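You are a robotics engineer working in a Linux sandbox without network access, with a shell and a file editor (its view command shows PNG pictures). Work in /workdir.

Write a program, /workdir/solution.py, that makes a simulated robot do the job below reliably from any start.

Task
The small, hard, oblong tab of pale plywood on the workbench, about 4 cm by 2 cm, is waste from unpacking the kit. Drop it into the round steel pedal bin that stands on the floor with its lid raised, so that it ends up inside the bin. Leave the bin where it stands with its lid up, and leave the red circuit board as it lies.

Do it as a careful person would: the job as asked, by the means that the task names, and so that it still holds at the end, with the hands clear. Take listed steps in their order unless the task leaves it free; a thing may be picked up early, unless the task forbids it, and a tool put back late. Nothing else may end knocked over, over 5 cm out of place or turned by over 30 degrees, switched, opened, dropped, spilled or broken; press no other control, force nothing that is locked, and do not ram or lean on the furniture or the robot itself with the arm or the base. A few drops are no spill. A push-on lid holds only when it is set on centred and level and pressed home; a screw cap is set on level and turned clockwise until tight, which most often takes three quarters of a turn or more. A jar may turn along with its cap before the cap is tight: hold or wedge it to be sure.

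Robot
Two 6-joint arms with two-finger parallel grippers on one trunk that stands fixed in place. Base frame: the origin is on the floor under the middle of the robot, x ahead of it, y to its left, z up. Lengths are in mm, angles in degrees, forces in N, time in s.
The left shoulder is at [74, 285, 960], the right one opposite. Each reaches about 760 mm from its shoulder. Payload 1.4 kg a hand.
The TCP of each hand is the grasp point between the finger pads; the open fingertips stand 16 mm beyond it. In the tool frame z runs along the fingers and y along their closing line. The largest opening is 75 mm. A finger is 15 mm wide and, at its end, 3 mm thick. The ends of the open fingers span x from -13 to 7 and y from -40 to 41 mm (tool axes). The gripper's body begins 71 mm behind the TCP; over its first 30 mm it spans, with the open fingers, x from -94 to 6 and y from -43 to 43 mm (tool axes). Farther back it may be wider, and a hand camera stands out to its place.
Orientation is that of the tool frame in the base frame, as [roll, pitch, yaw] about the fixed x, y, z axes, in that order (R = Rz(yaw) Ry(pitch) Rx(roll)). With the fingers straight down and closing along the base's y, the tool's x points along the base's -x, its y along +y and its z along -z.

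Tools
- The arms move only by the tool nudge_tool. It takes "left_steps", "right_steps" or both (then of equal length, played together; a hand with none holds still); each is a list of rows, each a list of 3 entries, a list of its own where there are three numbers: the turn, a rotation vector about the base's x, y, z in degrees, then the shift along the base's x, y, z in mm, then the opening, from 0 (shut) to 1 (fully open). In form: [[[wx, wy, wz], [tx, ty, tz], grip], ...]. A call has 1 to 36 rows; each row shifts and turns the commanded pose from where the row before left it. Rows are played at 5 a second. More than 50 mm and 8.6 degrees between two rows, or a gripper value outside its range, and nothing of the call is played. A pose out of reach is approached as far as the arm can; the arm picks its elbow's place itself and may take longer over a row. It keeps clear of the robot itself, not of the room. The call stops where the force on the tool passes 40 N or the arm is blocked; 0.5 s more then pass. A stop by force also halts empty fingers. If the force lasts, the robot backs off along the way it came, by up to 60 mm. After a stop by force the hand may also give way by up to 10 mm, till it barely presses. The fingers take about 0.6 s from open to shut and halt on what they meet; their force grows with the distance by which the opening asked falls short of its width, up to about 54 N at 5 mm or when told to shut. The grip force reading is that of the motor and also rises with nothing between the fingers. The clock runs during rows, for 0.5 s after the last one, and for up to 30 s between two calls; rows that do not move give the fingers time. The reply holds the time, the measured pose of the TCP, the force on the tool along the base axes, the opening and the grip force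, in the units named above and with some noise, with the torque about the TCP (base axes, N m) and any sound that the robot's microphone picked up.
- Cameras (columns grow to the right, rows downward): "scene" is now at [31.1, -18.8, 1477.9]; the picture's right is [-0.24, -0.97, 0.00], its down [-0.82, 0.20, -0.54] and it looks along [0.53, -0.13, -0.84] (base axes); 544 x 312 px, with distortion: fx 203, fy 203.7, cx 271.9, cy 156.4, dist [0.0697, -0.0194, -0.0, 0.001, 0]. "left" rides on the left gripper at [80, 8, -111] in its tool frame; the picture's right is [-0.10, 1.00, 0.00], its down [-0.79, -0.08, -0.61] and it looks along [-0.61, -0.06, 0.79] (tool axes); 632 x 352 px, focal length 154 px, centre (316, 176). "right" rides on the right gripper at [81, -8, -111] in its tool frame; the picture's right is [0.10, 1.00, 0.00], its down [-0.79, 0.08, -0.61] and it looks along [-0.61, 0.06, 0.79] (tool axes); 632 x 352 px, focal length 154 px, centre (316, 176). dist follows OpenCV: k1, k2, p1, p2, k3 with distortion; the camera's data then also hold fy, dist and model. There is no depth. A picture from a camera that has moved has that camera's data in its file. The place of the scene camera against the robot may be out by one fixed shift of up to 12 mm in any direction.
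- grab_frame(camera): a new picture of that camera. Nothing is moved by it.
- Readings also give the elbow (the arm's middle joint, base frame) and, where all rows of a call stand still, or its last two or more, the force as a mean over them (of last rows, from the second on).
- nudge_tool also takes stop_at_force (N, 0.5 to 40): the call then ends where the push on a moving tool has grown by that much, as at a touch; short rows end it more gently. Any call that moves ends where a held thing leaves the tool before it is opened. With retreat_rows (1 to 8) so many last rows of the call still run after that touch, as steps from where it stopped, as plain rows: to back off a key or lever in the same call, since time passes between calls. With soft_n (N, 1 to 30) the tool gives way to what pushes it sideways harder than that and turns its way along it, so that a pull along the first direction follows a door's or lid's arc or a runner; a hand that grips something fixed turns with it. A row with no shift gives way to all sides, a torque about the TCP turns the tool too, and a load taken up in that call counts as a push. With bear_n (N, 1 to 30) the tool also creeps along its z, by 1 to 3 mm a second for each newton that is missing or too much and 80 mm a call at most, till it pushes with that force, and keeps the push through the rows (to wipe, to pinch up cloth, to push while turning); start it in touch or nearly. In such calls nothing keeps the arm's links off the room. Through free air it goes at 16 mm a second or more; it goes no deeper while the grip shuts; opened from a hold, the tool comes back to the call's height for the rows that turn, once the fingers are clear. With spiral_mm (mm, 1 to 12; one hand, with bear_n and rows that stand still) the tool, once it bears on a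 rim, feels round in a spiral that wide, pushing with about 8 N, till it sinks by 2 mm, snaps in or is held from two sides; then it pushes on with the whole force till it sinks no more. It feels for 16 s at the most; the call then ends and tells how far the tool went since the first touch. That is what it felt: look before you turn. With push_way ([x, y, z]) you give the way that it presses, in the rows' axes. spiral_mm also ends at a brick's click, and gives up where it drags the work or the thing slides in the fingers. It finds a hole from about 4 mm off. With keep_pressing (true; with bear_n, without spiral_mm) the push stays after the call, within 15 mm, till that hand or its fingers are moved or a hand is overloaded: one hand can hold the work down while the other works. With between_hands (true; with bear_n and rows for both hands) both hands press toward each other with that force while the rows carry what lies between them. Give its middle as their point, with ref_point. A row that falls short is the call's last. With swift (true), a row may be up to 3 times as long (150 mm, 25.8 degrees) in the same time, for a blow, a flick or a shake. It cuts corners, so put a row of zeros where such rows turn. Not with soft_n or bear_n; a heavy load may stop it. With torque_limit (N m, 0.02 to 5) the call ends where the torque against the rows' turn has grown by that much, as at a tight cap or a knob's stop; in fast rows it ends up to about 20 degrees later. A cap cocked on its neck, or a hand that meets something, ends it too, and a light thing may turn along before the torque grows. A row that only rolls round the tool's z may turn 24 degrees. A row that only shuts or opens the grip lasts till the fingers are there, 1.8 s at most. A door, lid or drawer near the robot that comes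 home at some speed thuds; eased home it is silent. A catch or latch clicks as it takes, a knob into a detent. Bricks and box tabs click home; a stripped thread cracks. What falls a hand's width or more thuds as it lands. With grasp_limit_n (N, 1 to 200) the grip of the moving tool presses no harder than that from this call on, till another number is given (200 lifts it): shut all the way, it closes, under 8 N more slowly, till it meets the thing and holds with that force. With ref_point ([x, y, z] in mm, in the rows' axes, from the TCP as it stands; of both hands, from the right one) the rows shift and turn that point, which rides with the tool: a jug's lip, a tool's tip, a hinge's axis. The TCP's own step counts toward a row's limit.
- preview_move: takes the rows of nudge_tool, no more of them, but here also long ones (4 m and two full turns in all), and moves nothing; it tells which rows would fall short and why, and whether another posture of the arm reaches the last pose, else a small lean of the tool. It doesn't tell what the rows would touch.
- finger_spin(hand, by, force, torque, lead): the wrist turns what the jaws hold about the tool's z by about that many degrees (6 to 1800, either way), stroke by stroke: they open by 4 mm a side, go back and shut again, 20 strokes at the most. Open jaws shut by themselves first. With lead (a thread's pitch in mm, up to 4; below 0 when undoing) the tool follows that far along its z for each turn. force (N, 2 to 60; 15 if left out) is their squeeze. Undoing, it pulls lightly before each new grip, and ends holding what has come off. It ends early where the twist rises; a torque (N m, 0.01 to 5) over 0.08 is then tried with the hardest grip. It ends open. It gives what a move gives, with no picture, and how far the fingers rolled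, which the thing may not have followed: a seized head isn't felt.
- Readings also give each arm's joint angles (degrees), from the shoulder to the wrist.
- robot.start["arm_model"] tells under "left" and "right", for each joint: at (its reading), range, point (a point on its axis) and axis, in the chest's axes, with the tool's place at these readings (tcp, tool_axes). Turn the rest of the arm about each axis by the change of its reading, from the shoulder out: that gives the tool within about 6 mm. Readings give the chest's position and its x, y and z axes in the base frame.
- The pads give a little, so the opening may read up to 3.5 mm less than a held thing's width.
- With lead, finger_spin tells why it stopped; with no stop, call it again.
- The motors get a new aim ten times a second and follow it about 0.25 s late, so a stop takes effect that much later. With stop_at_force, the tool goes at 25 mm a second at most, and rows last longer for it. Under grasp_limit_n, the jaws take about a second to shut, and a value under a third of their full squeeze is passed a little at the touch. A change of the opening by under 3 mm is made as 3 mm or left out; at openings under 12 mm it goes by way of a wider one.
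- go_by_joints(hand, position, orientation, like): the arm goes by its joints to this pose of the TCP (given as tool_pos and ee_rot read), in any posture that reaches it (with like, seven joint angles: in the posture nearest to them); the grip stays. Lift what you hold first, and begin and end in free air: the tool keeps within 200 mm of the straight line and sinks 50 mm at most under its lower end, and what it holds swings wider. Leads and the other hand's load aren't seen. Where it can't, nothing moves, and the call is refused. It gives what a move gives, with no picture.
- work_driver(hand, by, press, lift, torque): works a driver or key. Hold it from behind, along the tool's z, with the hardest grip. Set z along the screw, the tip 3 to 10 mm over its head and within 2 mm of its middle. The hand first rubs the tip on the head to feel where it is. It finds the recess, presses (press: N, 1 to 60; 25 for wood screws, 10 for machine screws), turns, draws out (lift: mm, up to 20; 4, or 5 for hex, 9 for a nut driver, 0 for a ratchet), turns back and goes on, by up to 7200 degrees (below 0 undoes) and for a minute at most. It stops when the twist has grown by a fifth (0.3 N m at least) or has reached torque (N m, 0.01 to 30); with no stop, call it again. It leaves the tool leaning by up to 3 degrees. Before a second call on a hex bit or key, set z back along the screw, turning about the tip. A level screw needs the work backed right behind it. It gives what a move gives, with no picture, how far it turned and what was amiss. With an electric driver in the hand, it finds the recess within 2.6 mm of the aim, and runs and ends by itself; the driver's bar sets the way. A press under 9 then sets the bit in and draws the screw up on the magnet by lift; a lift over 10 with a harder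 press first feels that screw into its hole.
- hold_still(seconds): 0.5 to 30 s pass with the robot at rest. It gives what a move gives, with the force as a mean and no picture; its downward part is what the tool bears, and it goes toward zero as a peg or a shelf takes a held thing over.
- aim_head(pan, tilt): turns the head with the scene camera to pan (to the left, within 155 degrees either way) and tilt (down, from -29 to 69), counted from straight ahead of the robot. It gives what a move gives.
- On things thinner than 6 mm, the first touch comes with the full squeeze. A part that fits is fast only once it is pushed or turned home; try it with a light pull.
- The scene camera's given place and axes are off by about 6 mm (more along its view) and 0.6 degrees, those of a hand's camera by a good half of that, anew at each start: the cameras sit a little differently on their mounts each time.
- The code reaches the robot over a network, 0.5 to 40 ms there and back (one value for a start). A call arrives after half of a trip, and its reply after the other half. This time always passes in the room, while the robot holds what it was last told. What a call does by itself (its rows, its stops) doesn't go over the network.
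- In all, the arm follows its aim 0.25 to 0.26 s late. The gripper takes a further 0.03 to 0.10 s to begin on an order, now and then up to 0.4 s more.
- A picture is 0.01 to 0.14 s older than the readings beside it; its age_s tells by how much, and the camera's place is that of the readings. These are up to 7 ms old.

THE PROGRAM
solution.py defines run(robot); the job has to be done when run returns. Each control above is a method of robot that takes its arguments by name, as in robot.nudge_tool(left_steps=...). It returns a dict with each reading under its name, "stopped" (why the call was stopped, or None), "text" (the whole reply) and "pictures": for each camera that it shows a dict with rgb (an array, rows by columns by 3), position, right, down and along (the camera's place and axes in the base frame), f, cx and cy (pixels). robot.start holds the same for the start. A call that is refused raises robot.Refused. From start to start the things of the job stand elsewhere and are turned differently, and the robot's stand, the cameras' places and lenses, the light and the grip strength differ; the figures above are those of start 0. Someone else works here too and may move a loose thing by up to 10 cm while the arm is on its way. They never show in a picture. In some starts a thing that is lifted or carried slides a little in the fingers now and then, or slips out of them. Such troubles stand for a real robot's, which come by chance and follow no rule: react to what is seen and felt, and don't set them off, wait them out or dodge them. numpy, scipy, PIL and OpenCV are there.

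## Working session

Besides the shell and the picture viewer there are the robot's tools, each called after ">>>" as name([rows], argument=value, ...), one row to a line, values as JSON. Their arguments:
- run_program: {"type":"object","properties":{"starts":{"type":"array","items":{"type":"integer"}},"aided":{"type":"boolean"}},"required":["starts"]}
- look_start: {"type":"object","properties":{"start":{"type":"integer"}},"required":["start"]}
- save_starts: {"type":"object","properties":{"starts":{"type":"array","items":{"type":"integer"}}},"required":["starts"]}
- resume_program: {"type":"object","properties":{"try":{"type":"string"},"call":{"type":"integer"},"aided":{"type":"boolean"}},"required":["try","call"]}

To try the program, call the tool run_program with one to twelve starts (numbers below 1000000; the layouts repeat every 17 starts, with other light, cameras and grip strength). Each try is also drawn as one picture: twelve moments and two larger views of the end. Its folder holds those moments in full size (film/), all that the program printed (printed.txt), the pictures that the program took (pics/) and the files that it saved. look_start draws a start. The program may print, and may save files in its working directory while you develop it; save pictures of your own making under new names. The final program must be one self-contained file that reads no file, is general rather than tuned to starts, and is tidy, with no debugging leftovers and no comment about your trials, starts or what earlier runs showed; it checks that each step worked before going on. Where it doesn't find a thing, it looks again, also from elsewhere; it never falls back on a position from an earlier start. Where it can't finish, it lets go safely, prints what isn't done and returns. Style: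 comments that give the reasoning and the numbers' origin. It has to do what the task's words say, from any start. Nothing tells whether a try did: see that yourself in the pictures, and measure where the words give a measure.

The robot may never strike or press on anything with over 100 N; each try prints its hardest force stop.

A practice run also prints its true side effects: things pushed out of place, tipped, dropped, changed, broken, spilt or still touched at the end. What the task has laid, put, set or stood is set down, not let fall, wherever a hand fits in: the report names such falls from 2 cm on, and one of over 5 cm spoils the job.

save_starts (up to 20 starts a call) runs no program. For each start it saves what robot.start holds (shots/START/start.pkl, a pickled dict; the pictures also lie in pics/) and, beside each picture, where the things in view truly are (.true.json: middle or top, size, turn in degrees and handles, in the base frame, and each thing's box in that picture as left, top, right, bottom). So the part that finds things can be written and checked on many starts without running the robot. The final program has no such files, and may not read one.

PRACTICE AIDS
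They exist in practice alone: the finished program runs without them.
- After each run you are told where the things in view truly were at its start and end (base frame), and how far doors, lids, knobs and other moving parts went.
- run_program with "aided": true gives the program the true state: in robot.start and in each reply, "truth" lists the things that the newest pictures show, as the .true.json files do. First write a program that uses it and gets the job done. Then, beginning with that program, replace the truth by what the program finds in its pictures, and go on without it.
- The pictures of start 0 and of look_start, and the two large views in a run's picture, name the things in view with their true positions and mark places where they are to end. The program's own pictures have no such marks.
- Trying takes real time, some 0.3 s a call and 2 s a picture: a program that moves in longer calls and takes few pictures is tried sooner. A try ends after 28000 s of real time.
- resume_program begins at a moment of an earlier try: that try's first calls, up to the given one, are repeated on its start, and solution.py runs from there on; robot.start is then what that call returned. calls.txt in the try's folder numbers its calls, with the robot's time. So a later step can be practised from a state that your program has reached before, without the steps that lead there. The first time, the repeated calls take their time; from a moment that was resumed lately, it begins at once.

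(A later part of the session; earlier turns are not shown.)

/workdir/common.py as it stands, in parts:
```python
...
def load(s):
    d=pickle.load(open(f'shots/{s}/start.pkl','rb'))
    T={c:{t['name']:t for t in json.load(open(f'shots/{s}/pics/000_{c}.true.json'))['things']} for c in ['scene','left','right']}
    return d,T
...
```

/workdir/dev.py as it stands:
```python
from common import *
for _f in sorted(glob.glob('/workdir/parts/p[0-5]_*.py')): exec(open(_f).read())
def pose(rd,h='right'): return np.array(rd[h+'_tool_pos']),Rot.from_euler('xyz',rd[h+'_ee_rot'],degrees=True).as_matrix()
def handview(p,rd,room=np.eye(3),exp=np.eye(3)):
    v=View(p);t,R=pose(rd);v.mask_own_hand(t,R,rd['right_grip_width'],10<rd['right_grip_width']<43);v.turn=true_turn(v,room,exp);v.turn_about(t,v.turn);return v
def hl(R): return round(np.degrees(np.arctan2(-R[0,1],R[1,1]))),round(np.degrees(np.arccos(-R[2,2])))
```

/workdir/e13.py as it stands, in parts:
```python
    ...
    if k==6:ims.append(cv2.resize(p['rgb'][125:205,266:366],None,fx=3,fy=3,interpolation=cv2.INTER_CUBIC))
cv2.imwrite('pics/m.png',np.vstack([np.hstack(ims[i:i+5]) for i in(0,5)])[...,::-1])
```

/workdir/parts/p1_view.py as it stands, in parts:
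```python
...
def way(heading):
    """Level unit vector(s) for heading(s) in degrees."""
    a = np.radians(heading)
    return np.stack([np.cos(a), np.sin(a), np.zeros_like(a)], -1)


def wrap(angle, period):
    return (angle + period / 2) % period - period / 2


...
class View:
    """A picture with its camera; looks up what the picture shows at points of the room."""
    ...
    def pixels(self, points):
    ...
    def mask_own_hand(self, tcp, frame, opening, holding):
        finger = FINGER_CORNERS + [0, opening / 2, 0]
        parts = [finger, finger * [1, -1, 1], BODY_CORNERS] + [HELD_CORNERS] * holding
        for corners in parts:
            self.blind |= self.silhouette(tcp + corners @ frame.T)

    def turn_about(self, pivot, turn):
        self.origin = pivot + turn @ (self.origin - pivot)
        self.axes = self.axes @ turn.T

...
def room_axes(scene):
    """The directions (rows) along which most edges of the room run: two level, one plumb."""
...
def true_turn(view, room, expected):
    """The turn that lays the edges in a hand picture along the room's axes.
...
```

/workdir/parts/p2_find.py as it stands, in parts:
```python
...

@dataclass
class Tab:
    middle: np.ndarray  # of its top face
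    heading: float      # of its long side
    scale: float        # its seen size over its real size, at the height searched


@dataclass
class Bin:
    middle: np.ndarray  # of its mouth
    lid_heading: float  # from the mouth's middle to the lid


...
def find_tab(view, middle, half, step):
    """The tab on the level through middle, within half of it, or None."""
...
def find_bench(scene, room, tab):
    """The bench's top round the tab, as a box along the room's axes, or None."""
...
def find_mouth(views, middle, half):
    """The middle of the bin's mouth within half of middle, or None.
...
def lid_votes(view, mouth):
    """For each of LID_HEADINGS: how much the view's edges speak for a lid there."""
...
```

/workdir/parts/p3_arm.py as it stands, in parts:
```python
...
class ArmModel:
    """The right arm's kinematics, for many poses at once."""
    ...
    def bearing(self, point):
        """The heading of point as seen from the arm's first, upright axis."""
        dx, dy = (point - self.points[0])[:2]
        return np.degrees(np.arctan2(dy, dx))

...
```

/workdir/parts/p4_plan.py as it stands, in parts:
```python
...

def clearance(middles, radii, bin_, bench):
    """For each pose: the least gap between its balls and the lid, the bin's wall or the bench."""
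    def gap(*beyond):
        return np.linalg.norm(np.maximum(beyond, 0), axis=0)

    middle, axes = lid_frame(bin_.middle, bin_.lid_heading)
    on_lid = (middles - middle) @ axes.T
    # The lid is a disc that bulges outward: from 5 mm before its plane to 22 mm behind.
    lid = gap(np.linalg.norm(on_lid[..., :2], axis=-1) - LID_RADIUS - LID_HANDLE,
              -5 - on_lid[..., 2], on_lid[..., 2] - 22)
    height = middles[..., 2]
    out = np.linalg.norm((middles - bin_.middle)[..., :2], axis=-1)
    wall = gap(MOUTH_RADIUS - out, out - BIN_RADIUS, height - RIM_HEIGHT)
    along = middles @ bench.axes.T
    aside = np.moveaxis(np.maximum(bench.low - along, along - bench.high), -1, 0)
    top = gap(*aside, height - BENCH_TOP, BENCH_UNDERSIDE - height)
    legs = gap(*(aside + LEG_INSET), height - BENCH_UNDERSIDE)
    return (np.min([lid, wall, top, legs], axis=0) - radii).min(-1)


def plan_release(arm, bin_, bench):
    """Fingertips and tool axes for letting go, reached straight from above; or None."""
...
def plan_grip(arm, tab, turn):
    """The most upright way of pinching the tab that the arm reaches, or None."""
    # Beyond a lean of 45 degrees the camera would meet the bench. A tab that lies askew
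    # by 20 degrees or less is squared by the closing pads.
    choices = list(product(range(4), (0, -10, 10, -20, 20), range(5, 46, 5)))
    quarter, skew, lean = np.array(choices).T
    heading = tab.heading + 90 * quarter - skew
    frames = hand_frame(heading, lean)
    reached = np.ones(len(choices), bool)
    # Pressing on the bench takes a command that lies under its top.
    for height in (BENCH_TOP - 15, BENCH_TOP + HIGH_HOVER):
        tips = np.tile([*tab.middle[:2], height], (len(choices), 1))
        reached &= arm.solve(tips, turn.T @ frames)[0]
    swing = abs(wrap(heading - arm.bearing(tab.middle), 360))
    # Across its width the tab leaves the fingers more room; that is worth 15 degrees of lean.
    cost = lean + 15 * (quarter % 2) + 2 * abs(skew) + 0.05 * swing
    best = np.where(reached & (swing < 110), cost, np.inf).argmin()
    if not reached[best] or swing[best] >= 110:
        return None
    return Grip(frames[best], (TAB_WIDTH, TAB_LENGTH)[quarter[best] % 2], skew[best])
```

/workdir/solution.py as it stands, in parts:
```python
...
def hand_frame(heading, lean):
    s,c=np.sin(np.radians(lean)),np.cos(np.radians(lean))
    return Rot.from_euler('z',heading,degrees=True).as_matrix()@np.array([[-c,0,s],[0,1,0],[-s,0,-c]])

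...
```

```bash
cd /workdir && python3 - <<'E'
s=open('parts/p1_view.py').read()
s=s.replace('''    def turn_about(self, pivot, turn):''','''    def fingertip_miss(self, point):
        """How far (px) a dark fingertip stands from point against the bright bench, or None."""
        expected = self.pixels(point[None])[0]
        u, v = expected.round().astype(int) - 14  # the mount is out by 5 px or so
        zoom = 4
        patch = cv2.resize(self.rgb[v:v + 32, u:u + 29].max(2).astype(np.float32), None,
                           fx=zoom, fy=zoom, interpolation=cv2.INTER_CUBIC)
        dark, bright = np.percentile(patch, [5, 70])
        labels = cv2.connectedComponents((patch < 0.55 * dark + 0.45 * bright).astype(np.uint8))[1]
        # The finger comes in from the patch's lower edge and must end within it.
        entering = labels[-1][labels[-1] > 0]
        if bright < 1.8 * dark or not len(entering):
            return None
        rows, columns = np.nonzero(labels == np.bincount(entering).argmax())
        if rows.min() == 0:
            return None
        end = np.array([columns[rows < rows.min() + 1.5 * zoom].mean(), rows.min()])
        return [u, v] + (end + 0.5) / zoom - 0.5 - expected

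    def mount_error(self, tips, frame, opening):
        """The camera's true place less its given one (tool axes), by the fingertips; or None."""
        misses = [self.fingertip_miss(tips + side * (opening / 2 + 1) * frame[:, 1])
                  for side in (-1, 1)]
        # Where the two disagree, one of them has merged with something dark behind it.
        if any(miss is None for miss in misses) or (abs(misses[0] - misses[1]) > [5, 2.5]).any():
            return None
        mm_per_px = (tips - self.origin) @ self.axes[2] / self.lens[0, 0]
        return -mm_per_px * np.mean(misses, axis=0) @ self.axes[:2] @ frame

    def turn_about(self, pivot, turn):''')
open('parts/p1_view.py','w').write(s)

s=open('parts/p4_plan.py').read()
a=s.index('@dataclass');b=s.index('def clearance')
s=s[:a]+'''@dataclass
class Grip:
    heading: float
    lean: float
    width: float  # of the tab along the closing line

    @property
    def frame(self):
        return hand_frame(self.heading, self.lean)


'''+s[b:]
s=s.replace("return Grip(frames[best], (TAB_WIDTH, TAB_LENGTH)[quarter[best] % 2], skew[best])","return Grip(heading[best], lean[best], (TAB_WIDTH, TAB_LENGTH)[quarter[best] % 2])")
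open('parts/p4_plan.py','w').write(s)

s=open('parts/p2_find.py').read()
s+='''

def seen_in_bin(view, mouth):
    """Whether the view shows the tab on the bin's floor."""
    return False
'''
open('parts/p2_find.py','w').write(s)
E
cat > parts/p5_job.py <<'E'
# ---------------------------------------------------------------- the job

class Unfinished(Exception):
    """The job cannot go on; the message says why."""


def eased_rows(turn, shift, grip, pace):
    """Rows for one straight move that starts and ends gently, then lets the arm settle."""
    # Eased, the longest row is pi / 2 times the mean: 39 mm and 7.9 degrees at the most.
    count = int(np.ceil(max(2, np.linalg.norm(shift) / pace, np.linalg.norm(turn) / 5)))
    shares = np.r_[np.diff(-np.cos(np.linspace(0, np.pi, count + 1))) / 2, 0]
    return [[(share * turn).tolist(), (share * shift).tolist(), grip] for share in shares]


class Hand:
    """The right hand: where it truly is, what it sees, and its moves."""

    def __init__(self, robot, room):
        self.robot, self.room = robot, room
        self.reading = robot.start
        self.opening = FULL_OPENING  # as ordered; 0 while it grips
        self.turn = np.eye(3)        # from the orientation that is read to the true one
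        self.mount_errors = []

    @property
    def width(self):
        return self.reading["right_grip_width"]

    @property
    def holding(self):
        """Shut on nothing, the fingers read 0; on the tab, at least its thickness."""
        return self.opening == 0 and self.width > 2

    @property
    def frame(self):
        read = Rotation.from_euler("xyz", self.reading["right_ee_rot"], degrees=True)
        return self.turn @ read.as_matrix()

    @property
    def tips(self):
        return self.reading["right_tool_pos"] + self.frame @ FINGERTIP

    def look(self):
        """A picture from the hand, its camera set right by the room's edges and the fingertips."""
        view = View(self.robot.grab_frame(camera="right")["pictures"]["right"])
        tcp, read = np.array(self.reading["right_tool_pos"]), self.turn.T @ self.frame
        if self.opening > 0 and 0 < self.tips[2] - BENCH_UNDERSIDE < 200:
            error = view.mount_error(tcp + read @ FINGERTIP, read, self.width)
            if error is not None:
                self.mount_errors.append(error)
        if self.mount_errors:
            view.origin += read @ np.median(self.mount_errors, axis=0)
        view.mask_own_hand(tcp, read, self.width, self.holding)
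        self.turn = true_turn(view, self.room, self.turn)
        view.turn_about(tcp, self.turn)
        return view

    def play(self, rows, **options):
        """Play rows, 36 to a call. Whether they ran to their end."""
        for first in range(0, len(rows), 36):
            self.reading = self.robot.nudge_tool(right_steps=rows[first:first + 36], **options)
            if self.reading["stopped"]:
                return False
        return True

    def stay(self, rows, opening=None, **options):
        self.opening = self.opening if opening is None else opening
        still = [[0, 0, 0], [0, 0, 0], self.opening / FULL_OPENING]
        return self.play([still] * rows, **options)

    def move(self, tips, frame=None, within=8, pace=25, opening=None):
        """Bring the fingertips there. Whether no stop came on the way.

        The soft joints leave the hand up to a centimetre short, and three after it has
        pressed on something, so what is left by the readings is ordered again.
        """
        self.opening = self.opening if opening is None else opening
        frame = self.frame if frame is None else frame
        for _ in range(4):
            turn = Rotation.from_matrix(self.turn.T @ frame @ self.frame.T @ self.turn)
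            shift = tips - frame @ FINGERTIP - self.reading["right_tool_pos"]
            rows = eased_rows(turn.as_rotvec(degrees=True), shift, self.opening / FULL_OPENING, pace)
            if not self.play(rows):
                return False
            if np.linalg.norm(tips - self.tips) < within:
                break
        return True

    def rise(self, height):
        """Straight up to that height, unless the hand is there already."""
        return self.tips[2] > height - 8 or self.move([*self.tips[:2], height], pace=20)

    def touch_down(self):
        """Sink till the fingertips bear lightly on what is under them."""
        # A stop on force would be set off by the joints' friction; bearing discounts it.
        # 10 rows are 2 s, in which it sinks through 32 mm of free air.
        for _ in range(3):
            before = self.tips[2]
            self.stay(10, bear_n=4, push_way=[0, 0, -1])
            if before - self.tips[2] < 28:
                break


class Job:
    def __init__(self, robot):
        self.robot = robot
        self.arm = ArmModel(robot.start)
        self.hand = Hand(robot, room_axes(View(robot.start["pictures"]["scene"])))
        self.bench = self.bin = self.release = self.picked_at = None

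    def scene(self, pan, tilt):
        self.robot.aim_head(pan=pan, tilt=tilt)
        return View(self.robot.grab_frame(camera="scene")["pictures"]["scene"])

    def go(self, tips, frame=None, **options):
        """A move with empty fingers, in which nothing should be met."""
        if not self.hand.move(tips, frame, **options):
            raise Unfinished(f"the arm was stopped: {self.hand.reading['stopped']}")

    # -- looking round

    def clear_left_hand(self):
        """Before the chest it hides the bench and is in the right hand's way."""
        start = self.robot.start
        aside = start["arm_model"]["left"]["point"][0][1] + 40 - start["left_tool_pos"][1]
        if aside > 100:
            rows = eased_rows(np.zeros(3), np.array([0, aside, 0]), 1, pace=25)
            self.robot.nudge_tool(left_steps=rows)

    def withdraw(self, heading=0):
        """Up and back in front of the right shoulder, where the arm hides nothing."""
        self.hand.rise(CLEAR_HEIGHT)
        place = self.arm.points[0] * [1, 1, 0] + 240 * way(heading) + (CLEAR_HEIGHT + 50) * UP
        self.go(place, hand_frame(heading, 0), within=25, opening=FULL_OPENING)

    def search_bench(self):
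        """The tab as the scene camera finds it, with that view; or None, None."""
        for pan, tilt in ((-15, 60), (5, 52), (-35, 52), (-10, 42)):
            scene = self.scene(pan, tilt)
            # This square covers all of the bench's level that the right arm reaches.
            tab = find_tab(scene, np.array([500, -150, BENCH_TOP + TAB_THICK]), 380, 2.0)
            if tab:
                return tab, scene
        return None, None

    def search_floor(self, scene):
        """Find the bin, then look down on it for where its lid stands."""
        for heading in (None, 0, -40, 30):
            if heading is not None:
                self.withdraw(heading)
            views = [self.hand.look(), scene]
            mouth = find_mouth(views, np.array([400, -300, RIM_HEIGHT]), 400)
            if mouth is not None:
                break
        else:
            raise Unfinished("the bin was not found")
        votes = sum(lid_votes(view, mouth) for view in views)
        for swing in (0, -35, 35):
            self.go([*mouth[:2], CLEAR_HEIGHT - 50], hand_frame(self.arm.bearing(mouth) + swing, 10),
                    within=25)
            view = self.hand.look()
            closer = find_mouth([view], mouth, 130)
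            if closer is None:
                continue
            mouth = closer
            votes = votes + lid_votes(view, mouth)
            smooth = ndimage.gaussian_filter1d(votes, 1, mode="wrap")
            heading = LID_HEADINGS[smooth.argmax()]
            rival = smooth[abs(wrap(LID_HEADINGS - heading, 360)) > 25].max()
            self.bin = Bin(mouth, heading)
            print("DBG bin", mouth.round(), heading, round(smooth.max()), round(rival))
            if rival < 0.6 * smooth.max():
                break
        if self.bin is None:
            raise Unfinished("the bin's mouth could not be made out from above")

    # -- picking up

    def spot(self, near, bench_height):
        """The tab as the hand camera finds it near that place, or None."""
        view = self.hand.look()
        tab = find_tab(view, np.array([*near[:2], bench_height + TAB_THICK]), 140, 1.0)
        print("DBG spot", self.hand.tips.round(1), tab and (tab.middle.round(1), round(tab.heading), round(tab.scale, 2)))
        return tab

    def hover(self, tab):
        """Follow the tab from well above till it stays put. The tab and a grip, or None, None."""
        for _ in range(5):
            grip = plan_grip(self.arm, tab, self.hand.turn)
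            if grip is None:
                raise Unfinished("the tab lies out of reach")
            self.hand.rise(BENCH_TOP + HIGH_HOVER)
            self.go([*tab.middle[:2], BENCH_TOP + HIGH_HOVER], grip.frame, within=12,
                    opening=FULL_OPENING)
            before, tab = tab, self.spot(tab.middle, BENCH_TOP)
            if tab is None:
                break
            twist = wrap(tab.heading - before.heading, 180)
            if np.linalg.norm((tab.middle - before.middle)[:2]) < 15 and abs(twist) < 10:
                grip.heading += twist
                return tab, grip
        return None, None

    def straddle(self, tab, grip):
        """Set the fingertips on the bench on either side of the tab.

        Gives whether they stand so, and the tab as last seen (None if it is lost).
        """
        hand, bench_height = self.hand, BENCH_TOP
        room = 14  # between each finger and the tab
        # Along the heading the pads must stay on the middle half of the tab's side.
        slack = np.array([(TAB_LENGTH + TAB_WIDTH - grip.width) / 5, room / 2])
        for _ in range(6):
            aim = tab.middle + 2 * way(grip.heading)
            self.go([*aim[:2], bench_height + LOW_HOVER], grip.frame, within=4, pace=15,
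                    opening=grip.width + 2 * room)
            for touching in (False, True):
                if touching:
                    hand.touch_down()
                    bench_height = hand.tips[2]
                before, tab = tab, self.spot(tab.middle, bench_height)
                if tab is None or np.linalg.norm((tab.middle - before.middle)[:2]) > 25:
                    return False, tab
                twist = wrap(tab.heading - before.heading, 180)
                grip.heading += twist
                miss = way([grip.heading, grip.heading + 90]) @ (tab.middle + 2 * way(grip.heading) - hand.tips)
                print("DBG miss", miss.round(1), round(twist), np.round(Rotation.from_matrix(hand.frame @ grip.frame.T).as_rotvec(degrees=True), 1))
                if (abs(miss) > slack).any() or abs(twist) > 10:
                    break
            else:
                return True, tab
            hand.rise(bench_height + LOW_HOVER)
        return False, tab

    def pick_up(self, tab):
        """Pinch the tab and lift it. Whether it is held, and the tab as last seen."""
        hand = self.hand
        tab, grip = self.hover(tab)
        if tab is None:
            return False, None
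        ready, tab = self.straddle(tab, grip)
        if not ready:
            return False, tab
        self.picked_at = hand.tips, hand.frame
        hand.stay(4, opening=0)
        print("DBG shut", hand.width, grip)
        # The pads give by up to 3.5 mm; a tab that is caught askew reads wider.
        if -4 < hand.width - grip.width < 4:
            hand.rise(CARRY_HEIGHT)
            if hand.holding:
                return True, None
        hand.stay(3, opening=grip.width + 28)
        return False, tab

    def put_back(self):
        """Set the tab down where it was taken."""
        tips, frame = self.picked_at
        self.hand.rise(CARRY_HEIGHT)
        self.hand.move([*tips[:2], CARRY_HEIGHT], frame)
        self.hand.touch_down()
        self.hand.stay(4, opening=FULL_OPENING)

    # -- dropping

    def plan(self):
        self.release = plan_release(self.arm, self.bin, self.bench)
        if self.release is None:
            raise Unfinished("the hand has no clear way down to the bin's mouth")

    def carry(self, tips, frame, **options):
        """A move with the tab. Whether it is still held."""
        ended = self.hand.move(tips, frame, **options)
        if not ended:
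            print("DBG stopped", self.hand.reading["stopped"], self.hand.width, self.hand.tips.round())
            self.hand.stay(3)  # fingers that have lost the tab need this long to meet
        if self.hand.holding and not ended:
            raise Unfinished("the arm was stopped on its way to the bin")
        return self.hand.holding

    def drop(self):
        """Take the tab down to the mouth and let it go. Whether it was held till then."""
        for height in (CARRY_HEIGHT, OVER_LID):
            for _ in range(3):
                tips, frame = self.release
                if not self.carry([*tips[:2], height], frame, within=10):
                    return False
                mouth = find_mouth([self.hand.look()], self.bin.middle, 130)
                print("DBG mouth", self.hand.tips.round(), None if mouth is None else mouth.round(), self.hand.width)
                if mouth is None:
                    raise Unfinished("the bin's mouth is no longer seen")
                shift, self.bin.middle = mouth - self.bin.middle, mouth
                # Sight is good to 10 mm from each place; more than twice that, and it was moved.
                if np.linalg.norm(shift) < 20:
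                    self.release = tips + shift, frame
                    break
                self.plan()
                self.hand.rise(CARRY_HEIGHT)
            else:
                raise Unfinished("the bin does not stay where it is seen")
        tips, frame = self.release
        if not self.carry(tips, frame, within=12, pace=20):
            return False
        if np.linalg.norm((self.hand.tips - self.bin.middle)[:2]) > MOUTH_RADIUS - 50:
            raise Unfinished("the hand does not get over the bin's mouth")
        print("DBG release", self.hand.tips.round(), self.hand.width)
        self.hand.stay(4, opening=FULL_OPENING)
        print("DBG heard", self.hand.reading.get("heard"))
        return True

    def lies_in_bin(self):
        """Look for the tab on the bin's floor while leaving the way the hand came."""
        for height in (RELEASE_HEIGHT, RELEASE_HEIGHT + 110, OVER_LID):
            self.hand.rise(height)
            if seen_in_bin(self.hand.look(), self.bin.middle):
                return True
        return False

    def do(self):
        self.clear_left_hand()
        tab, scene = self.search_bench()
        if tab is None:
            self.withdraw()
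            tab, scene = self.search_bench()
        if tab is None:
            raise Unfinished("the tab was not found on the bench")
        self.hand.room = room_axes(scene)
        self.bench = find_bench(scene, self.hand.room, tab)
        if self.bench is None:
            raise Unfinished("the bench's edges were not found")
        self.search_floor(scene)
        self.plan()
        for _ in range(8):
            held, tab = self.pick_up(tab)
            if held and self.drop():
                self.lies_in_bin()
                return
            if tab is None:
                self.withdraw()
                tab, _ = self.search_bench()
            if tab is None:
                raise Unfinished("the tab is lost")
        raise Unfinished("the tab could not be picked up")

    def finish(self):
        if self.hand.holding:
            self.put_back()
        self.hand.rise(CLEAR_HEIGHT)


def run(robot):
    job = Job(robot)
    try:
        job.do()
        print("The tab lies in the bin.")
    except (Unfinished, robot.Refused) as reason:
        print(f"Not done: the tab is not known to be in the bin, since {reason}.")
    job.finish()
E
cat > parts/dbg.py <<'E'


_run = run
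def run(robot):
    import pickle
    log = []
    class Spy:
        start = robot.start
        Refused = robot.Refused
        last = robot.start
        def __getattr__(self, name):
            def call(**kw):
                r = getattr(robot, name)(**kw)
                if name == 'grab_frame': log.append(('pic', r, Spy.last))
                else:
                    Spy.last = r; log.append((name, r, kw))
                return r
            return call
    log.append(('start', robot.start, None))
    try: _run(Spy())
    finally: pickle.dump(log, open('log.pkl', 'wb'))
E
cat > build.py <<'E'
import sys,glob
dbg=len(sys.argv)>1
s='\n\n'.join(open(f).read() for f in sorted(glob.glob('/workdir/parts/p[0-5]_*.py')))
if dbg: s+=open('/workdir/parts/dbg.py').read()
else: s=''.join(l for l in s.splitlines(True) if 'DBG' not in l)
open('/workdir/solution.py','w').write(s)
compile(s,'s','exec');print(len(s.splitlines()),'lines')
E
python3 build.py dbg; python3 -c "
from common import *
d,_=load(3);print(d['arm_model']['left']['point'],d['arm_model']['right']['point'])"
```

```text
916 lines
[[60.0, 300.0, -40.9], [79.5, 304.2, 0.0], [79.5, 304.2, 0.0], [201.9, 330.9, 232.4], [445.8, 384.1, 196.1], [483.9, 392.5, 121.9], [445.0, 384.4, 86.8]] [[60.0, -300.0, -40.9], [79.9, -301.6, 0.0], [79.9, -301.6, 0.0], [99.8, -303.2, 263.2], [348.9, -323.3, 297.5], [388.2, -326.5, 223.5], [348.8, -323.1, 188.2]]
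```

>>> run_program(starts=[3,12,24,29], aided=true)

```text
start 3: the program ran to its end; ended at 86 s after 69 calls; force stops 0; side effects: none; picture: runs/014_start3/film.png
truly, at the start (base frame, mm): plywood spacer middle [508.0, -98.0, 762.0], turned 152.0 degrees; pedal bin middle [459.0, -371.0, 172.0], turned 97.0 degrees; heater board middle [584.0, 79.0, 761.0], turned 173.0 degrees; brass wool tip cleaner middle [735.0, 355.0, 781.0], turned -90.0 degrees; solder wick reel middle [733.0, 244.0, 764.0], turned -80.0 degrees; iron rest middle [790.0, 435.0, 793.0], turned -90.0 degrees
truly, at the end (base frame, mm): plywood spacer middle [465.0, -373.0, 26.0], turned 140.0 degrees; pedal bin middle [459.0, -371.0, 172.0], turned 97.0 degrees; heater board middle [584.0, 79.0, 761.0], turned 173.0 degrees; brass wool tip cleaner middle [735.0, 355.0, 781.0], turned -90.0 degrees; solder wick reel middle [733.0, 244.0, 764.0], turned -80.0 degrees; iron rest middle [790.0, 435.0, 793.0], turned -90.0 degrees
truly, parts that move: pedal bin lid turns from 0 (shut) to 94 (open) degrees: 94 at the start, 94 to 94 on the way, 94 at the end; hot plate dial turns from 0 (shut) to 240 (open) degrees: 0 at the start, 0 to 0 on the way, 0 at the end; hot plate switch slides from 0 (shut) to 12 (open) mm: 0 at the start, 0 to 0 on the way, 0 at the end; pedal turns from 0 (shut) to 6 (open) degrees: -0 at the start, -0 to -0 on the way, -0 at the end
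DBG bin [ 464. -370.  345.] 192.0 59 16
DBG spot [ 513.3 -111.8  851.1] (array([510.6, -98.6, 765. ]), 152, np.float32(1.01))
DBG spot [513.2 -98.4 784.5] (array([559.7, -18.6, 765. ]), 156, np.float32(1.04))
DBG spot [559.2 -18.3 845.5] (array([567.6, -23. , 765. ]), 160, np.float32(1.04))
DBG spot [568.8 -22.3 780.8] (array([560.6, -22.1, 765. ]), 160, np.float32(1.02))
DBG miss [-5.8 -2.6] 0 [1.1 1.6 0.9]
DBG spot [568.5 -22.4 759.3] (array([558.1, -20.8, 764.5]), 164, np.float32(1.0))
DBG miss [-8.4 -1.3] 4 [ 2.3  3.2 -1.9]
DBG spot [560.  -21.5 785.5] (array([559.7, -18.3, 764.5]), 161, np.float32(1.03))
DBG miss [0.6 2.9] -3 [-0.9 -0.8  1.9]
DBG spot [563.6 -18.5 767.8] (array([534.3, -12. , 772.7]), 161, np.float32(0.86))
DBG spot [536.3 -13.9 849.6] (array([575.1, -16.2, 765. ]), 164, np.float32(1.09))
DBG spot [574.6 -16.1 849.2] (array([561.6, -18.8, 765. ]), 155, np.float32(1.03))
DBG spot [563.3 -17.3 781.5] (array([560.7, -16.6, 765. ]), 156, np.float32(1.03))
DBG miss [1.5 2.6] 1 [ 0.1 -0.1 -1.4]
DBG spot [567.3 -15.4 768.2] (array([551.6, -40.9, 773.1]), 155, np.float32(0.85))
DBG spot [551.4 -40.3 851.6] (array([562.2, -20.4, 765. ]), 156, np.float32(1.01))
DBG spot [563.5 -19.5 849.6] (array([562.2, -18.6, 765. ]), 162, np.float32(1.0))
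DBG spot [562.3 -20.8 774.7] (array([559.7, -19.4, 765. ]), 162, np.float32(1.01))
DBG miss [-0.9  0.5] 1 [-0.6  0.4 -0.8]
DBG spot [566.7 -17.9 759.5] (array([557.7, -19.1, 764.5]), 161, np.float32(1.01))
DBG miss [-6.1 -4.1] -1 [ 0.3 -0.7  0.2]
DBG shut 20.5 Grip(heading=np.float64(341.05397074813897), lean=np.int64(40), width=22)
DBG mouth [ 464. -369.  796.] [ 462. -373.  345.] 20.5
DBG mouth [ 464. -375.  661.] [ 461. -373.  345.] 20.5
DBG release [ 464. -374.  389.] 20.5
DBG heard thud
The tab lies in the bin.

start 12: the program ran to its end; ended at 31 s after 22 calls; force stops 0; side effects: none; picture: runs/014_start12/film.png
truly, at the start (base frame, mm): plywood spacer middle [556.0, -45.0, 762.0], turned -41.0 degrees; pedal bin middle [397.0, -164.0, 172.0], turned -174.0 degrees; heater board middle [578.0, 123.0, 761.0], turned -113.0 degrees
truly, at the end (base frame, mm): plywood spacer middle [557.0, -50.0, 762.0], turned -40.0 degrees; pedal bin middle [397.0, -164.0, 172.0], turned -174.0 degrees; heater board middle [578.0, 123.0, 761.0], turned -113.0 degrees; hot plate dial middle [742.0, 28.0, 812.0], turned to 0.0 degrees (shut 0.0, open 240.0); hot plate switch middle [726.0, 110.0, 812.0], slid to 0.0 (shut 0.0, open 12.0); reflow hot plate middle [810.0, 60.0, 792.0], turned -90.0 degrees; flux jar lid middle [750.0, 180.0, 792.0], turned -90.0 degrees; flux jar middle [750.0, 180.0, 777.0], turned -90.0 degrees; solder wick reel middle [733.0, 294.0, 764.0], turned -80.0 degrees; flux brush middle [896.0, 175.0, 763.0], turned 180.0 degrees; brass wool tip cleaner middle [735.0, 405.0, 781.0], turned -90.0 degrees
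truly, parts that move: hot plate dial turns from 0 (shut) to 240 (open) degrees: 0 at the start, 0 to 0 on the way, 0 at the end; pedal bin lid turns from 0 (shut) to 94 (open) degrees: 94 at the start, 94 to 94 on the way, 94 at the end; hot plate switch slides from 0 (shut) to 12 (open) mm: 0 at the start, 0 to 0 on the way, 0 at the end
DBG bin [ 393. -166.  345.] 279.0 183 65
DBG spot [565.3 -55.5 854.4] (array([555.7, -46.6, 765. ]), 138, np.float32(1.03))
DBG spot [556.8 -44.4 778.3] (array([555.7, -46.6, 765. ]), 138, np.float32(1.05))
DBG miss [-0.4 -0.6] 0 [ 0.1 -0.  -0.2]
DBG spot [557.9 -43.9 759.5] (array([555.4, -46.6, 764.5]), 137, np.float32(1.05))
DBG miss [-1.7 -0. ] -1 [ 0.2 -0.2  0.8]
DBG shut 40.8 Grip(heading=np.float64(407.17378321460876), lean=np.int64(25), width=42)
DBG mouth [ 370. -163.  804.] None 40.8
Not done: the tab is not known to be in the bin, since the bin's mouth is no longer seen.

start 24: the program ran to its end; ended at 42 s after 33 calls; force stops 0; side effects: none; picture: runs/014_start24/film.png
truly, at the start (base frame, mm): plywood spacer middle [497.0, 10.0, 762.0], turned 71.0 degrees; pedal bin middle [515.0, -256.0, 172.0], turned 122.0 degrees; heater board middle [636.0, 167.0, 761.0], turned 35.0 degrees; brass wool tip cleaner middle [785.0, 455.0, 781.0], turned -90.0 degrees; solder wick reel middle [783.0, 344.0, 764.0], turned -80.0 degrees
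truly, at the end (base frame, mm): plywood spacer middle [513.0, -252.0, 26.0], turned -39.0 degrees; pedal bin middle [515.0, -256.0, 172.0], turned 122.0 degrees; heater board middle [636.0, 167.0, 761.0], turned 35.0 degrees; brass wool tip cleaner middle [785.0, 455.0, 781.0], turned -90.0 degrees; hot plate dial middle [792.0, 78.0, 812.0], turned to 0.0 degrees (shut 0.0, open 240.0); solder wick reel middle [783.0, 344.0, 764.0], turned -80.0 degrees
truly, parts that move: pedal bin lid turns from 0 (shut) to 94 (open) degrees: 94 at the start, 94 to 94 on the way, 94 at the end; hot plate dial turns from 0 (shut) to 240 (open) degrees: 0 at the start, 0 to 0 on the way, 0 at the end; hot plate switch slides from 0 (shut) to 12 (open) mm: 0 at the start, 0 to 0 on the way, 0 at the end; pedal turns from 0 (shut) to 6 (open) degrees: -0 at the start, -0 to -0 on the way, -0 at the end
DBG bin [ 518. -258.  345.] 216.0 58 19
DBG spot [524.9   2.3 852.1] (array([493.2,  22.9, 765. ]), 70, np.float32(1.06))
DBG spot [491.4  25.8 850.6] (array([493.9,  21.4, 765. ]), 70, np.float32(1.05))
DBG spot [492.1  21.6 777.1] (array([496.6,  24.6, 765. ]), 70, np.float32(1.09))
DBG miss [ 6.4 -3.2] 1 [-0.5  0.8 -0.3]
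DBG spot [496.9  25.1 766. ] (array([493.6,  17.1, 771. ]), 70, np.float32(1.01))
DBG miss [-6.6  0.3] -1 [ 0.3 -0.3  0.1]
DBG shut 20.4 Grip(heading=np.float64(69.50551240015454), lean=np.int64(20), width=22)
DBG mouth [ 519. -255.  800.] [ 518. -256.  345.] 20.4
DBG mouth [ 518. -256.  659.] [ 519. -256.  345.] 20.4
DBG release [ 523. -256.  391.] 20.4
DBG heard thud
The tab lies in the bin.

start 29: the program ran to its end; ended at 44 s after 35 calls; force stops 0; side effects: none; picture: runs/014_start29/film.png
truly, at the start (base frame, mm): plywood spacer middle [556.0, -45.0, 762.0], turned -41.0 degrees; pedal bin middle [397.0, -164.0, 172.0], turned -174.0 degrees; heater board middle [578.0, 123.0, 761.0], turned -113.0 degrees
truly, at the end (base frame, mm): plywood spacer middle [528.0, 31.0, 762.0], turned -33.0 degrees; pedal bin middle [397.0, -164.0, 172.0], turned -174.0 degrees; heater board middle [578.0, 123.0, 761.0], turned -113.0 degrees; hot plate switch middle [726.0, 110.0, 812.0], slid to 0.0 (shut 0.0, open 12.0); hot plate dial middle [742.0, 28.0, 812.0], turned to 0.0 degrees (shut 0.0, open 240.0); flux jar lid middle [750.0, 180.0, 792.0], turned -90.0 degrees; flux jar middle [750.0, 180.0, 777.0], turned -90.0 degrees; reflow hot plate middle [810.0, 60.0, 792.0], turned -90.0 degrees; solder wick reel middle [733.0, 294.0, 764.0], turned -80.0 degrees; flux brush middle [897.0, 175.0, 763.0], turned 180.0 degrees; brass wool tip cleaner middle [735.0, 405.0, 781.0], turned -90.0 degrees
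truly, parts that move: hot plate dial turns from 0 (shut) to 240 (open) degrees: 0 at the start, 0 to 0 on the way, 0 at the end; pedal bin lid turns from 0 (shut) to 94 (open) degrees: 94 at the start, 94 to 94 on the way, 94 at the end; hot plate switch slides from 0 (shut) to 12 (open) mm: 0 at the start, 0 to 0 on the way, 0 at the end
DBG bin [ 400. -160.  345.] 279.0 138 61
DBG spot [562.8 -31.4 853.2] (array([558.6, -43.3, 765. ]), 139, np.float32(0.99))
DBG spot [558.  -44.2 776. ] (array([526.6,  32.9, 765. ]), 134, np.float32(0.88))
DBG spot [527.9  33.4 850.8] (array([529.4,  36.8, 765. ]), 148, np.float32(1.01))
DBG spot [528.   36.  845.7] (array([531.4,  35.7, 765. ]), 147, np.float32(1.01))
DBG spot [532.7  37.7 783.8] (array([529.9,  33.4, 765. ]), 148, np.float32(1.02))
DBG miss [-3.1  0. ] 1 [ 0.2 -0.3 -0.8]
DBG spot [529.9  35.7 760.2] (array([528.2,  32.2, 765.2]), 147, np.float32(1.01))
DBG miss [-1.8 -0.5] -1 [-0.1  0.8 -0.5]
DBG shut 40.5 Grip(heading=np.float64(417.23727926362943), lean=np.int64(30), width=42)
DBG mouth [ 383. -178.  800.] None 40.5
Not done: the tab is not known to be in the bin, since the bin's mouth is no longer seen.
```

```bash
cd /workdir && cat > show.py <<'E'
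from dev import *
import sys
def events(d):
    return pickle.load(open(glob.glob(d)[0]+'/log.pkl','rb'))
if __name__=='__main__':
    L=events(sys.argv[1]);k=0
    for e in L:
        r=e[1]
        if e[0]=='pic':
            T={t['name']:t for t in r.get('truth',[])};t=T.get('plywood spacer')
            print('   pic',k,list(r['pictures']),t and (t['centre'],t['yaw'],t['tilt']));k+=1
        elif e[0]=='nudge_tool':
            t,R=pose(r);kw=e[2];rows=kw.get('right_steps',[])
            print(r['t'],'n',len(rows),np.sum([x[1] for x in rows],0).round(1),'bear' if 'bear_n' in kw else '','->',(t+R@FINGERTIP).round(1),hl(R),'F',r['right_contact_force'],'w',r['right_grip_width'],'el',r['right_joint angles'][3],r['stopped'] or '',r.get('heard',''))
E
python3 show.py 'runs/014_start3' | sed -n 1,60p
```

```text
   pic 0 ['scene'] ([508.0, -98.0, 762.0], 152.0, 0)
   pic 1 ['right'] ([508.0, -98.0, 762.0], 152.0, 0)
3.9 n 10 [ 158.4  -47.5 -150.7]  -> [ 458.5 -367.6  852.5] (-11, 8) F [-4.2, 1.6, -0.2] w 74.9 el 83.2  
   pic 2 ['right'] ([508.0, -98.0, 762.0], 152.0, 0)
7.2 n 12 [ 52.1 258.3  -2.7]  -> [ 512.9 -111.4  851.2] (-32, 4) F [-4.9, -2.1, -0.4] w 74.9 el 36.1  
   pic 3 ['right'] ([508.0, -98.0, 762.0], 152.0, 0)
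9.1 n 6 [ -0.5  12.6 -69.1]  -> [512.7 -97.9 784.7] (-31, 3) F [5.1, 1.4, 1.6] w 49.9 el 39.7  
   pic 4 ['right'] ([560.0, -17.0, 762.0], 155.0, 0)
10.6 n 5 [ 0.   0.  65.5]  -> [513.2 -97.8 850.4] (-31, 3) F [-1.4, -1.5, 1.3] w 49.9 el 17.8  
13.0 n 8 [37.1 84.1 -1.2]  -> [557.7 -17.9 844.8] (-26, 37) F [-10.7, -9.8, -0.7] w 74.9 el 32.3  
   pic 5 ['right'] ([560.0, -17.0, 762.0], 155.0, 0)
14.7 n 6 [ 10.7  -6.2 -63.1]  -> [568.9 -20.9 788.2] (-27, 35) F [-2.8, -1.2, 0.8] w 49.9 el 41.3  
15.9 n 3 [-0.7 -2.5 -6.7]  -> [567.8 -22.2 780.5] (-26, 34) F [-0.6, 1.1, 1.4] w 49.9 el 42.7  
   pic 6 ['right'] ([560.0, -17.0, 762.0], 155.0, 0)
18.4 n 10 [0 0 0] bear -> [567.7 -22.8 759.1] (-26, 34) F [-1.1, 0.5, 3.8] w 50.2 el 44.3  
   pic 7 ['right'] ([560.0, -17.0, 762.0], 155.0, 0)
19.6 n 3 [ 0.   0.  22.1]  -> [564.3 -25.4 759.7] (-26, 34) F [-10.3, -7.0, 0.5] w 49.9 el 43.9  
20.7 n 3 [ 3.2  2.4 21.5]  -> [565.4 -24.4 774.4] (-26, 34) F [-0.2, -0.3, -2.9] w 49.9 el 41.2  
21.9 n 3 [-7.3  2.9  6.5]  -> [562.9 -21.5 785.1] (-24, 37) F [6.3, 4.4, -0.3] w 49.9 el 52.4  
23.0 n 3 [-3.7 -0.  -3.8]  -> [559.  -21.7 785.2] (-24, 38) F [-0.8, -1.7, 0.2] w 49.9 el 52.4  
   pic 8 ['right'] ([560.0, -17.0, 762.0], 155.0, 0)
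25.6 n 10 [0 0 0] bear -> [562.6 -18.5 767.4] (-24, 39) F [-1.7, -1.0, 1.1] w 49.9 el 53.9  
   pic 9 ['right'] ([560.0, -17.0, 762.0], 155.0, 0)
27.4 n 6 [ 0.   0.  82.2]  -> [558.1 -22.2 831. ] (-24, 38) F [5.7, 4.7, -1.1] w 49.9 el 44.4  
28.5 n 3 [ 4.1  3.4 18.5]  -> [564.7 -18.5 851.3] (-24, 39) F [12.0, 9.3, -0.8] w 49.9 el 42.1  
29.6 n 3 [-29.4   5.9  -0.9]  -> [534.2 -14.2 849. ] (-25, 32) F [4.4, 3.6, -0.6] w 74.9 el 41.6  
   pic 10 ['right'] ([560.0, -17.0, 762.0], 155.0, 0)
34.2 n 20 [43.  -9.8  0.3]  -> [572.3 -10.3 863.6] (66, 40) F [-7.6, -2.5, -0.8] w 74.9 el 32.2  
35.3 n 3 [  1.7  -5.6 -13.5]  -> [574.1 -15.7 849.3] (66, 40) F [0.7, 1.3, 0.5] w 74.9 el 35.9  
   pic 11 ['right'] ([560.0, -17.0, 762.0], 155.0, 0)
37.1 n 6 [-13.7  -0.6 -67.3]  -> [561.4 -19.8 770.8] (64, 40) F [5.7, 1.6, -1.6] w 70.1 el 67.1  
38.2 n 3 [ 0.3  3.2 11.3]  -> [562.8 -16.9 781.6] (64, 41) F [4.0, 0.8, -1.4] w 70.1 el 67.5  
   pic 12 ['right'] ([560.0, -17.0, 762.0], 155.0, 0)
40.8 n 10 [0 0 0] bear -> [566.8 -15.  768.2] (64, 42) F [-1.4, -1.1, 2.8] w 70.1 el 68.6  
   pic 13 ['right'] ([560.0, -17.0, 762.0], 155.0, 0)
42.6 n 6 [ 0.   0.  81.8]  -> [560.5 -17.3 829.6] (64, 40) F [6.5, 1.0, -1.4] w 70.1 el 63.3  
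43.7 n 3 [ 5.9  2.1 20.3]  -> [567.3 -14.9 851. ] (63, 41) F [-0.2, -0.2, -2.2] w 70.1 el 60.8  
48.1 n 19 [-17.7 -17.5  -0.3]  -> [554.2 -39.5 865.5] (-25, 33) F [3.9, 2.6, 1.3] w 74.9 el 36.8  
49.2 n 3 [ -3.1  -1.2 -15.6]  -> [547.4 -42.5 834.8] (-26, 32) F [6.8, 4.2, -0.3] w 74.9 el 44.3  
50.4 n 3 [ 3.3  1.7 15. ]  -> [550.9 -40.1 851.4] (-26, 33) F [3.0, 2.1, 0.3] w 74.9 el 42.9  
   pic 14 ['right'] ([560.0, -17.0, 762.0], 155.0, 0)
51.6 n 3 [ 9.4 20.5 -2.1]  -> [563.8 -18.3 864.4] (-26, 38) F [-5.6, -4.4, -0.3] w 74.9 el 37.5  
52.7 n 3 [ -1.9  -1.5 -14.6]  -> [562.6 -20.  849.3] (-26, 38) F [1.5, 0.7, 1.4] w 74.9 el 35.0  
   pic 15 ['right'] ([560.0, -17.0, 762.0], 155.0, 0)
54.5 n 6 [  0.7   0.3 -67.5]  -> [565.1 -18.2 785. ] (-26, 38) F [-0.2, 1.2, 1.4] w 49.9 el 45.5  
55.6 n 3 [-1.7 -1.5 -3.2]  -> [562.4 -20.3 777.8] (-27, 38) F [1.1, 1.4, 0.7] w 49.9 el 45.0  
56.7 n 3 [0.8 0.5 4. ]  -> [561.7 -21.2 777.5] (-27, 37) F [-4.4, -3.8, 0.0] w 49.9 el 44.9  
57.8 n 3 [1.4 1.3 4.2]  -> [561.4 -21.2 774.5] (-27, 37) F [6.0, 4.2, -0.7] w 49.9 el 46.1  
   pic 16 ['right'] ([560.0, -17.0, 762.0], 155.0, 0)
60.4 n 10 [0 0 0] bear -> [565.9 -18.3 759.2] (-27, 38) F [3.9, 3.5, 1.0] w 49.9 el 48.6  
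   pic 17 ['right'] ([560.0, -17.0, 762.0], 155.0, 0)
62.0 n 4 [0 0 0]  -> [565.7 -19.8 758.8] (-27, 38) F [-2.8, -1.4, 1.7] w 20.5 el 48.8  
63.1 n 3 [ 0.  0. 36.]  -> [558.  -24.6 771.7] (-26, 37) F [-0.4, 1.1, -2.2] w 20.5 el 46.8  
64.2 n 3 [ 7.1  4.5 22.9]  -> [566.9 -17.6 796.9] (-26, 38) F [1.2, 0.2, -2.2] w 20.5 el 44.7  
68.0 n 16 [ -95.8 -356.1   -0.9]  -> [ 467.7 -364.9  810.2] (-49, 9) F [-5.4, 1.8, -0.6] w 20.5 el 87.9  
69.1 n 3 [ -3.5  -4.4 -15.2]  -> [ 463.4 -368.8  795.7] (-48, 7) F [1.4, 0.2, -0.2] w 20.5 el 86.5  
   pic 18 ['right'] ([461.0, -367.0, 799.0], 134.0, 32)
71.0 n 7 [  -1.9   -3.4 -135.6]  -> [ 463.7 -374.   661.2] (-42, 8) F [-1.3, 1.4, 2.8] w 20.5 el 91.9  
   pic 19 ['right'] ([462.0, -372.0, 665.0], 140.0, 30)
74.6 n 15 [  -3.     1.5 -271.2]  -> [ 463.6 -373.4  388.7] (-42, 8) F [-5.7, 1.4, 5.8] w 20.5 el 38.5  
```

```bash
cd /workdir && cat > pm.py <<'E'
from show import *
# usage: pm.py crop(0/1) cols run:k,k,k ...
crop=int(sys.argv[1]);cols=int(sys.argv[2]);ims=[]
for a in sys.argv[3:]:
    d,ks=a.split(':');P=[e for e in events('runs/'+d) if e[0]=='pic']
    for k in map(int,ks.split(',')):
        im=list(P[k][1]['pictures'].values())[0]['rgb']
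        im=cv2.resize(im[110:250,226:406],None,fx=2.5,fy=2.5,interpolation=cv2.INTER_CUBIC) if crop else cv2.resize(im,(632,352))
        im=im.copy();cv2.putText(im,d.split('start')[1]+':%d'%k,(4,16),0,.5,(255,0,255),1);ims.append(im)
while len(ims)%cols:ims.append(ims[0]*0)
cv2.imwrite('pics/m.png',np.vstack([np.hstack(ims[i:i+cols]) for i in range(0,len(ims),cols)])[...,::-1])
E
python3 pm.py 1 3 014_start3:5,6,7,8,9,13
```

```text
(no output)
```

View /workdir/pics/m.png

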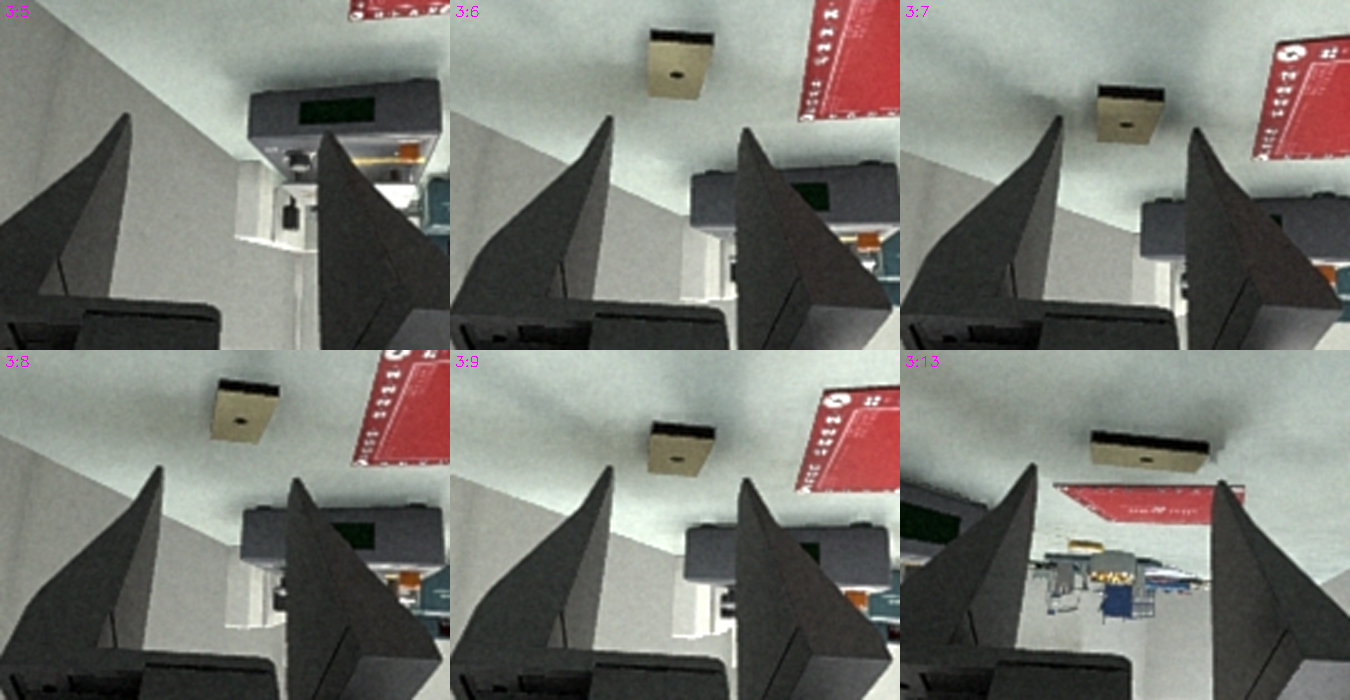

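```bash
cd /workdir && python3 show.py 'runs/014_start3' | tail -9; python3 show.py 'runs/014_start24' | tail -12;  python3 show.py 'runs/014_start12' | tail -14; python3 pm.py 0 2 014_start3:20,21,22 014_start24:10 014_start12:2,6
```

```text
74.6 n 15 [  -3.     1.5 -271.2]  -> [ 463.6 -373.4  388.7] (-42, 8) F [-5.7, 1.4, 5.8] w 20.5 el 38.5  
77.2 n 4 [0 0 0]  -> [ 466.5 -374.1  390.3] (-42, 9) F [0.8, 0.1, 0.1] w 74.9 el 38.1  thud
   pic 20 ['right'] ([465.0, -373.0, 26.0], 140.0, 0)
79.1 n 7 [  0.    0.  109.7]  -> [ 453.4 -370.7  489.1] (-42, 8) F [2.3, -0.6, -4.0] w 74.9 el 75.4  
80.2 n 3 [12.8 -3.3 11. ]  -> [ 464.1 -373.2  499.5] (-42, 8) F [1.2, 0.5, -2.2] w 74.9 el 74.2  
   pic 21 ['right'] ([465.0, -373.0, 26.0], 140.0, 0)
82.8 n 10 [  0.    0.  160.6]  -> [ 470.3 -374.1  660.5] (-42, 9) F [3.8, 0.2, -3.7] w 74.9 el 90.7  
   pic 22 ['right'] ([465.0, -373.0, 26.0], 140.0, 0)
85.9 n 13 [  0.    0.  239.5]  -> [ 471.  -374.7  898.2] (-42, 8) F [-0.4, -0.2, -1.7] w 74.9 el 71.6  
27.3 n 7 [  -2.1   -1.1 -139.8]  -> [ 523.1 -255.6  670.6] (-42, 32) F [-0.8, 0.8, 2.1] w 20.4 el 101.6  
28.4 n 3 [ -4.   -0.1 -10.4]  -> [ 519.4 -256.   659.6] (-42, 32) F [-0.4, 0.1, 2.7] w 20.4 el 101.6  
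   pic 8 ['right'] ([509.0, -253.0, 657.0], -40.0, 10)
32.0 n 15 [ 6.000e-01  2.000e-01 -2.694e+02]  -> [ 523.7 -255.4  390.7] (-41, 32) F [-5.0, -1.1, 6.4] w 20.4 el 49.3  
33.5 n 4 [0 0 0]  -> [ 524.1 -255.7  390.8] (-41, 32) F [0.1, -0.1, 1.9] w 75.0 el 48.7  thud
   pic 9 ['right'] ([513.0, -252.0, 26.0], -39.0, 0)
35.4 n 7 [  0.    0.  109.3]  -> [ 509.7 -258.5  487.8] (-41, 31) F [3.0, 1.3, -4.4] w 75.0 el 82.0  
36.5 n 3 [14.   2.7 12.2]  -> [ 524.1 -256.2  499.6] (-41, 32) F [-1.8, -1.0, -0.5] w 75.0 el 81.1  
   pic 10 ['right'] ([513.0, -252.0, 26.0], -39.0, 0)
39.0 n 10 [  0.    0.  160.5]  -> [ 531.1 -256.1  661.6] (-41, 32) F [3.3, -0.1, -3.7] w 75.0 el 98.6  
   pic 11 ['right'] ([513.0, -252.0, 26.0], -39.0, 0)
42.2 n 13 [  0.    0.  238.5]  -> [ 530.3 -256.1  896.9] (-41, 32) F [1.1, -0.8, -2.6] w 75.0 el 83.4  
11.4 n 6 [ -8.4  10.4 -72.4]  -> [559.  -41.9 785.5] (51, 26) F [-5.4, -3.4, 2.2] w 70.0 el 51.1  
12.5 n 3 [-2.2 -2.8 -3.5]  -> [556.5 -44.2 778.3] (50, 25) F [1.1, -0.3, 1.2] w 70.0 el 52.3  
   pic 4 ['right'] ([556.0, -45.0, 762.0], -41.0, 0)
15.2 n 10 [0 0 0] bear -> [557.6 -43.7 759.5] (50, 25) F [1.0, 0.0, 4.9] w 70.0 el 54.0  
   pic 5 ['right'] ([556.0, -45.0, 762.0], -41.0, 0)
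16.8 n 4 [0 0 0]  -> [559.3 -42.6 759.8] (50, 26) F [-0.8, -0.8, 4.4] w 40.8 el 54.2  
17.9 n 3 [ 0.   0.  35.2]  -> [548.3 -48.3 765.7] (50, 23) F [2.1, 1.1, -2.3] w 40.8 el 52.6  
19.1 n 3 [10.2  5.3 29.2]  -> [562.5 -40.9 798. ] (50, 26) F [1.8, 0.6, -1.6] w 40.8 el 49.5  
21.8 n 11 [-198.5 -125.3   -3.9]  -> [ 369.5 -163.3  804.3] (24, 38) F [1.3, 1.2, -0.1] w 40.8 el 144.9  
   pic 6 ['right'] ([365.0, -163.0, 808.0], -66.0, 13)
24.6 n 11 [192.2 120.1  -8.4]  -> [558.8 -47.7 801. ] (48, 25) F [-3.5, -1.2, 0.6] w 40.8 el 51.5  
27.2 n 10 [0 0 0] bear -> [560.7 -45.8 773.1] (48, 25) F [-9.3, -4.3, 1.4] w 40.8 el 53.4  
29.1 n 4 [0 0 0]  -> [560.9 -46.3 773.1] (48, 25) F [4.0, 0.1, -0.5] w 74.4 el 53.6  
31.3 n 8 [  0.    0.  126.9]  -> [561.8 -45.2 903.9] (48, 27) F [1.8, -0.7, 1.1] w 74.4 el 18.7  
```

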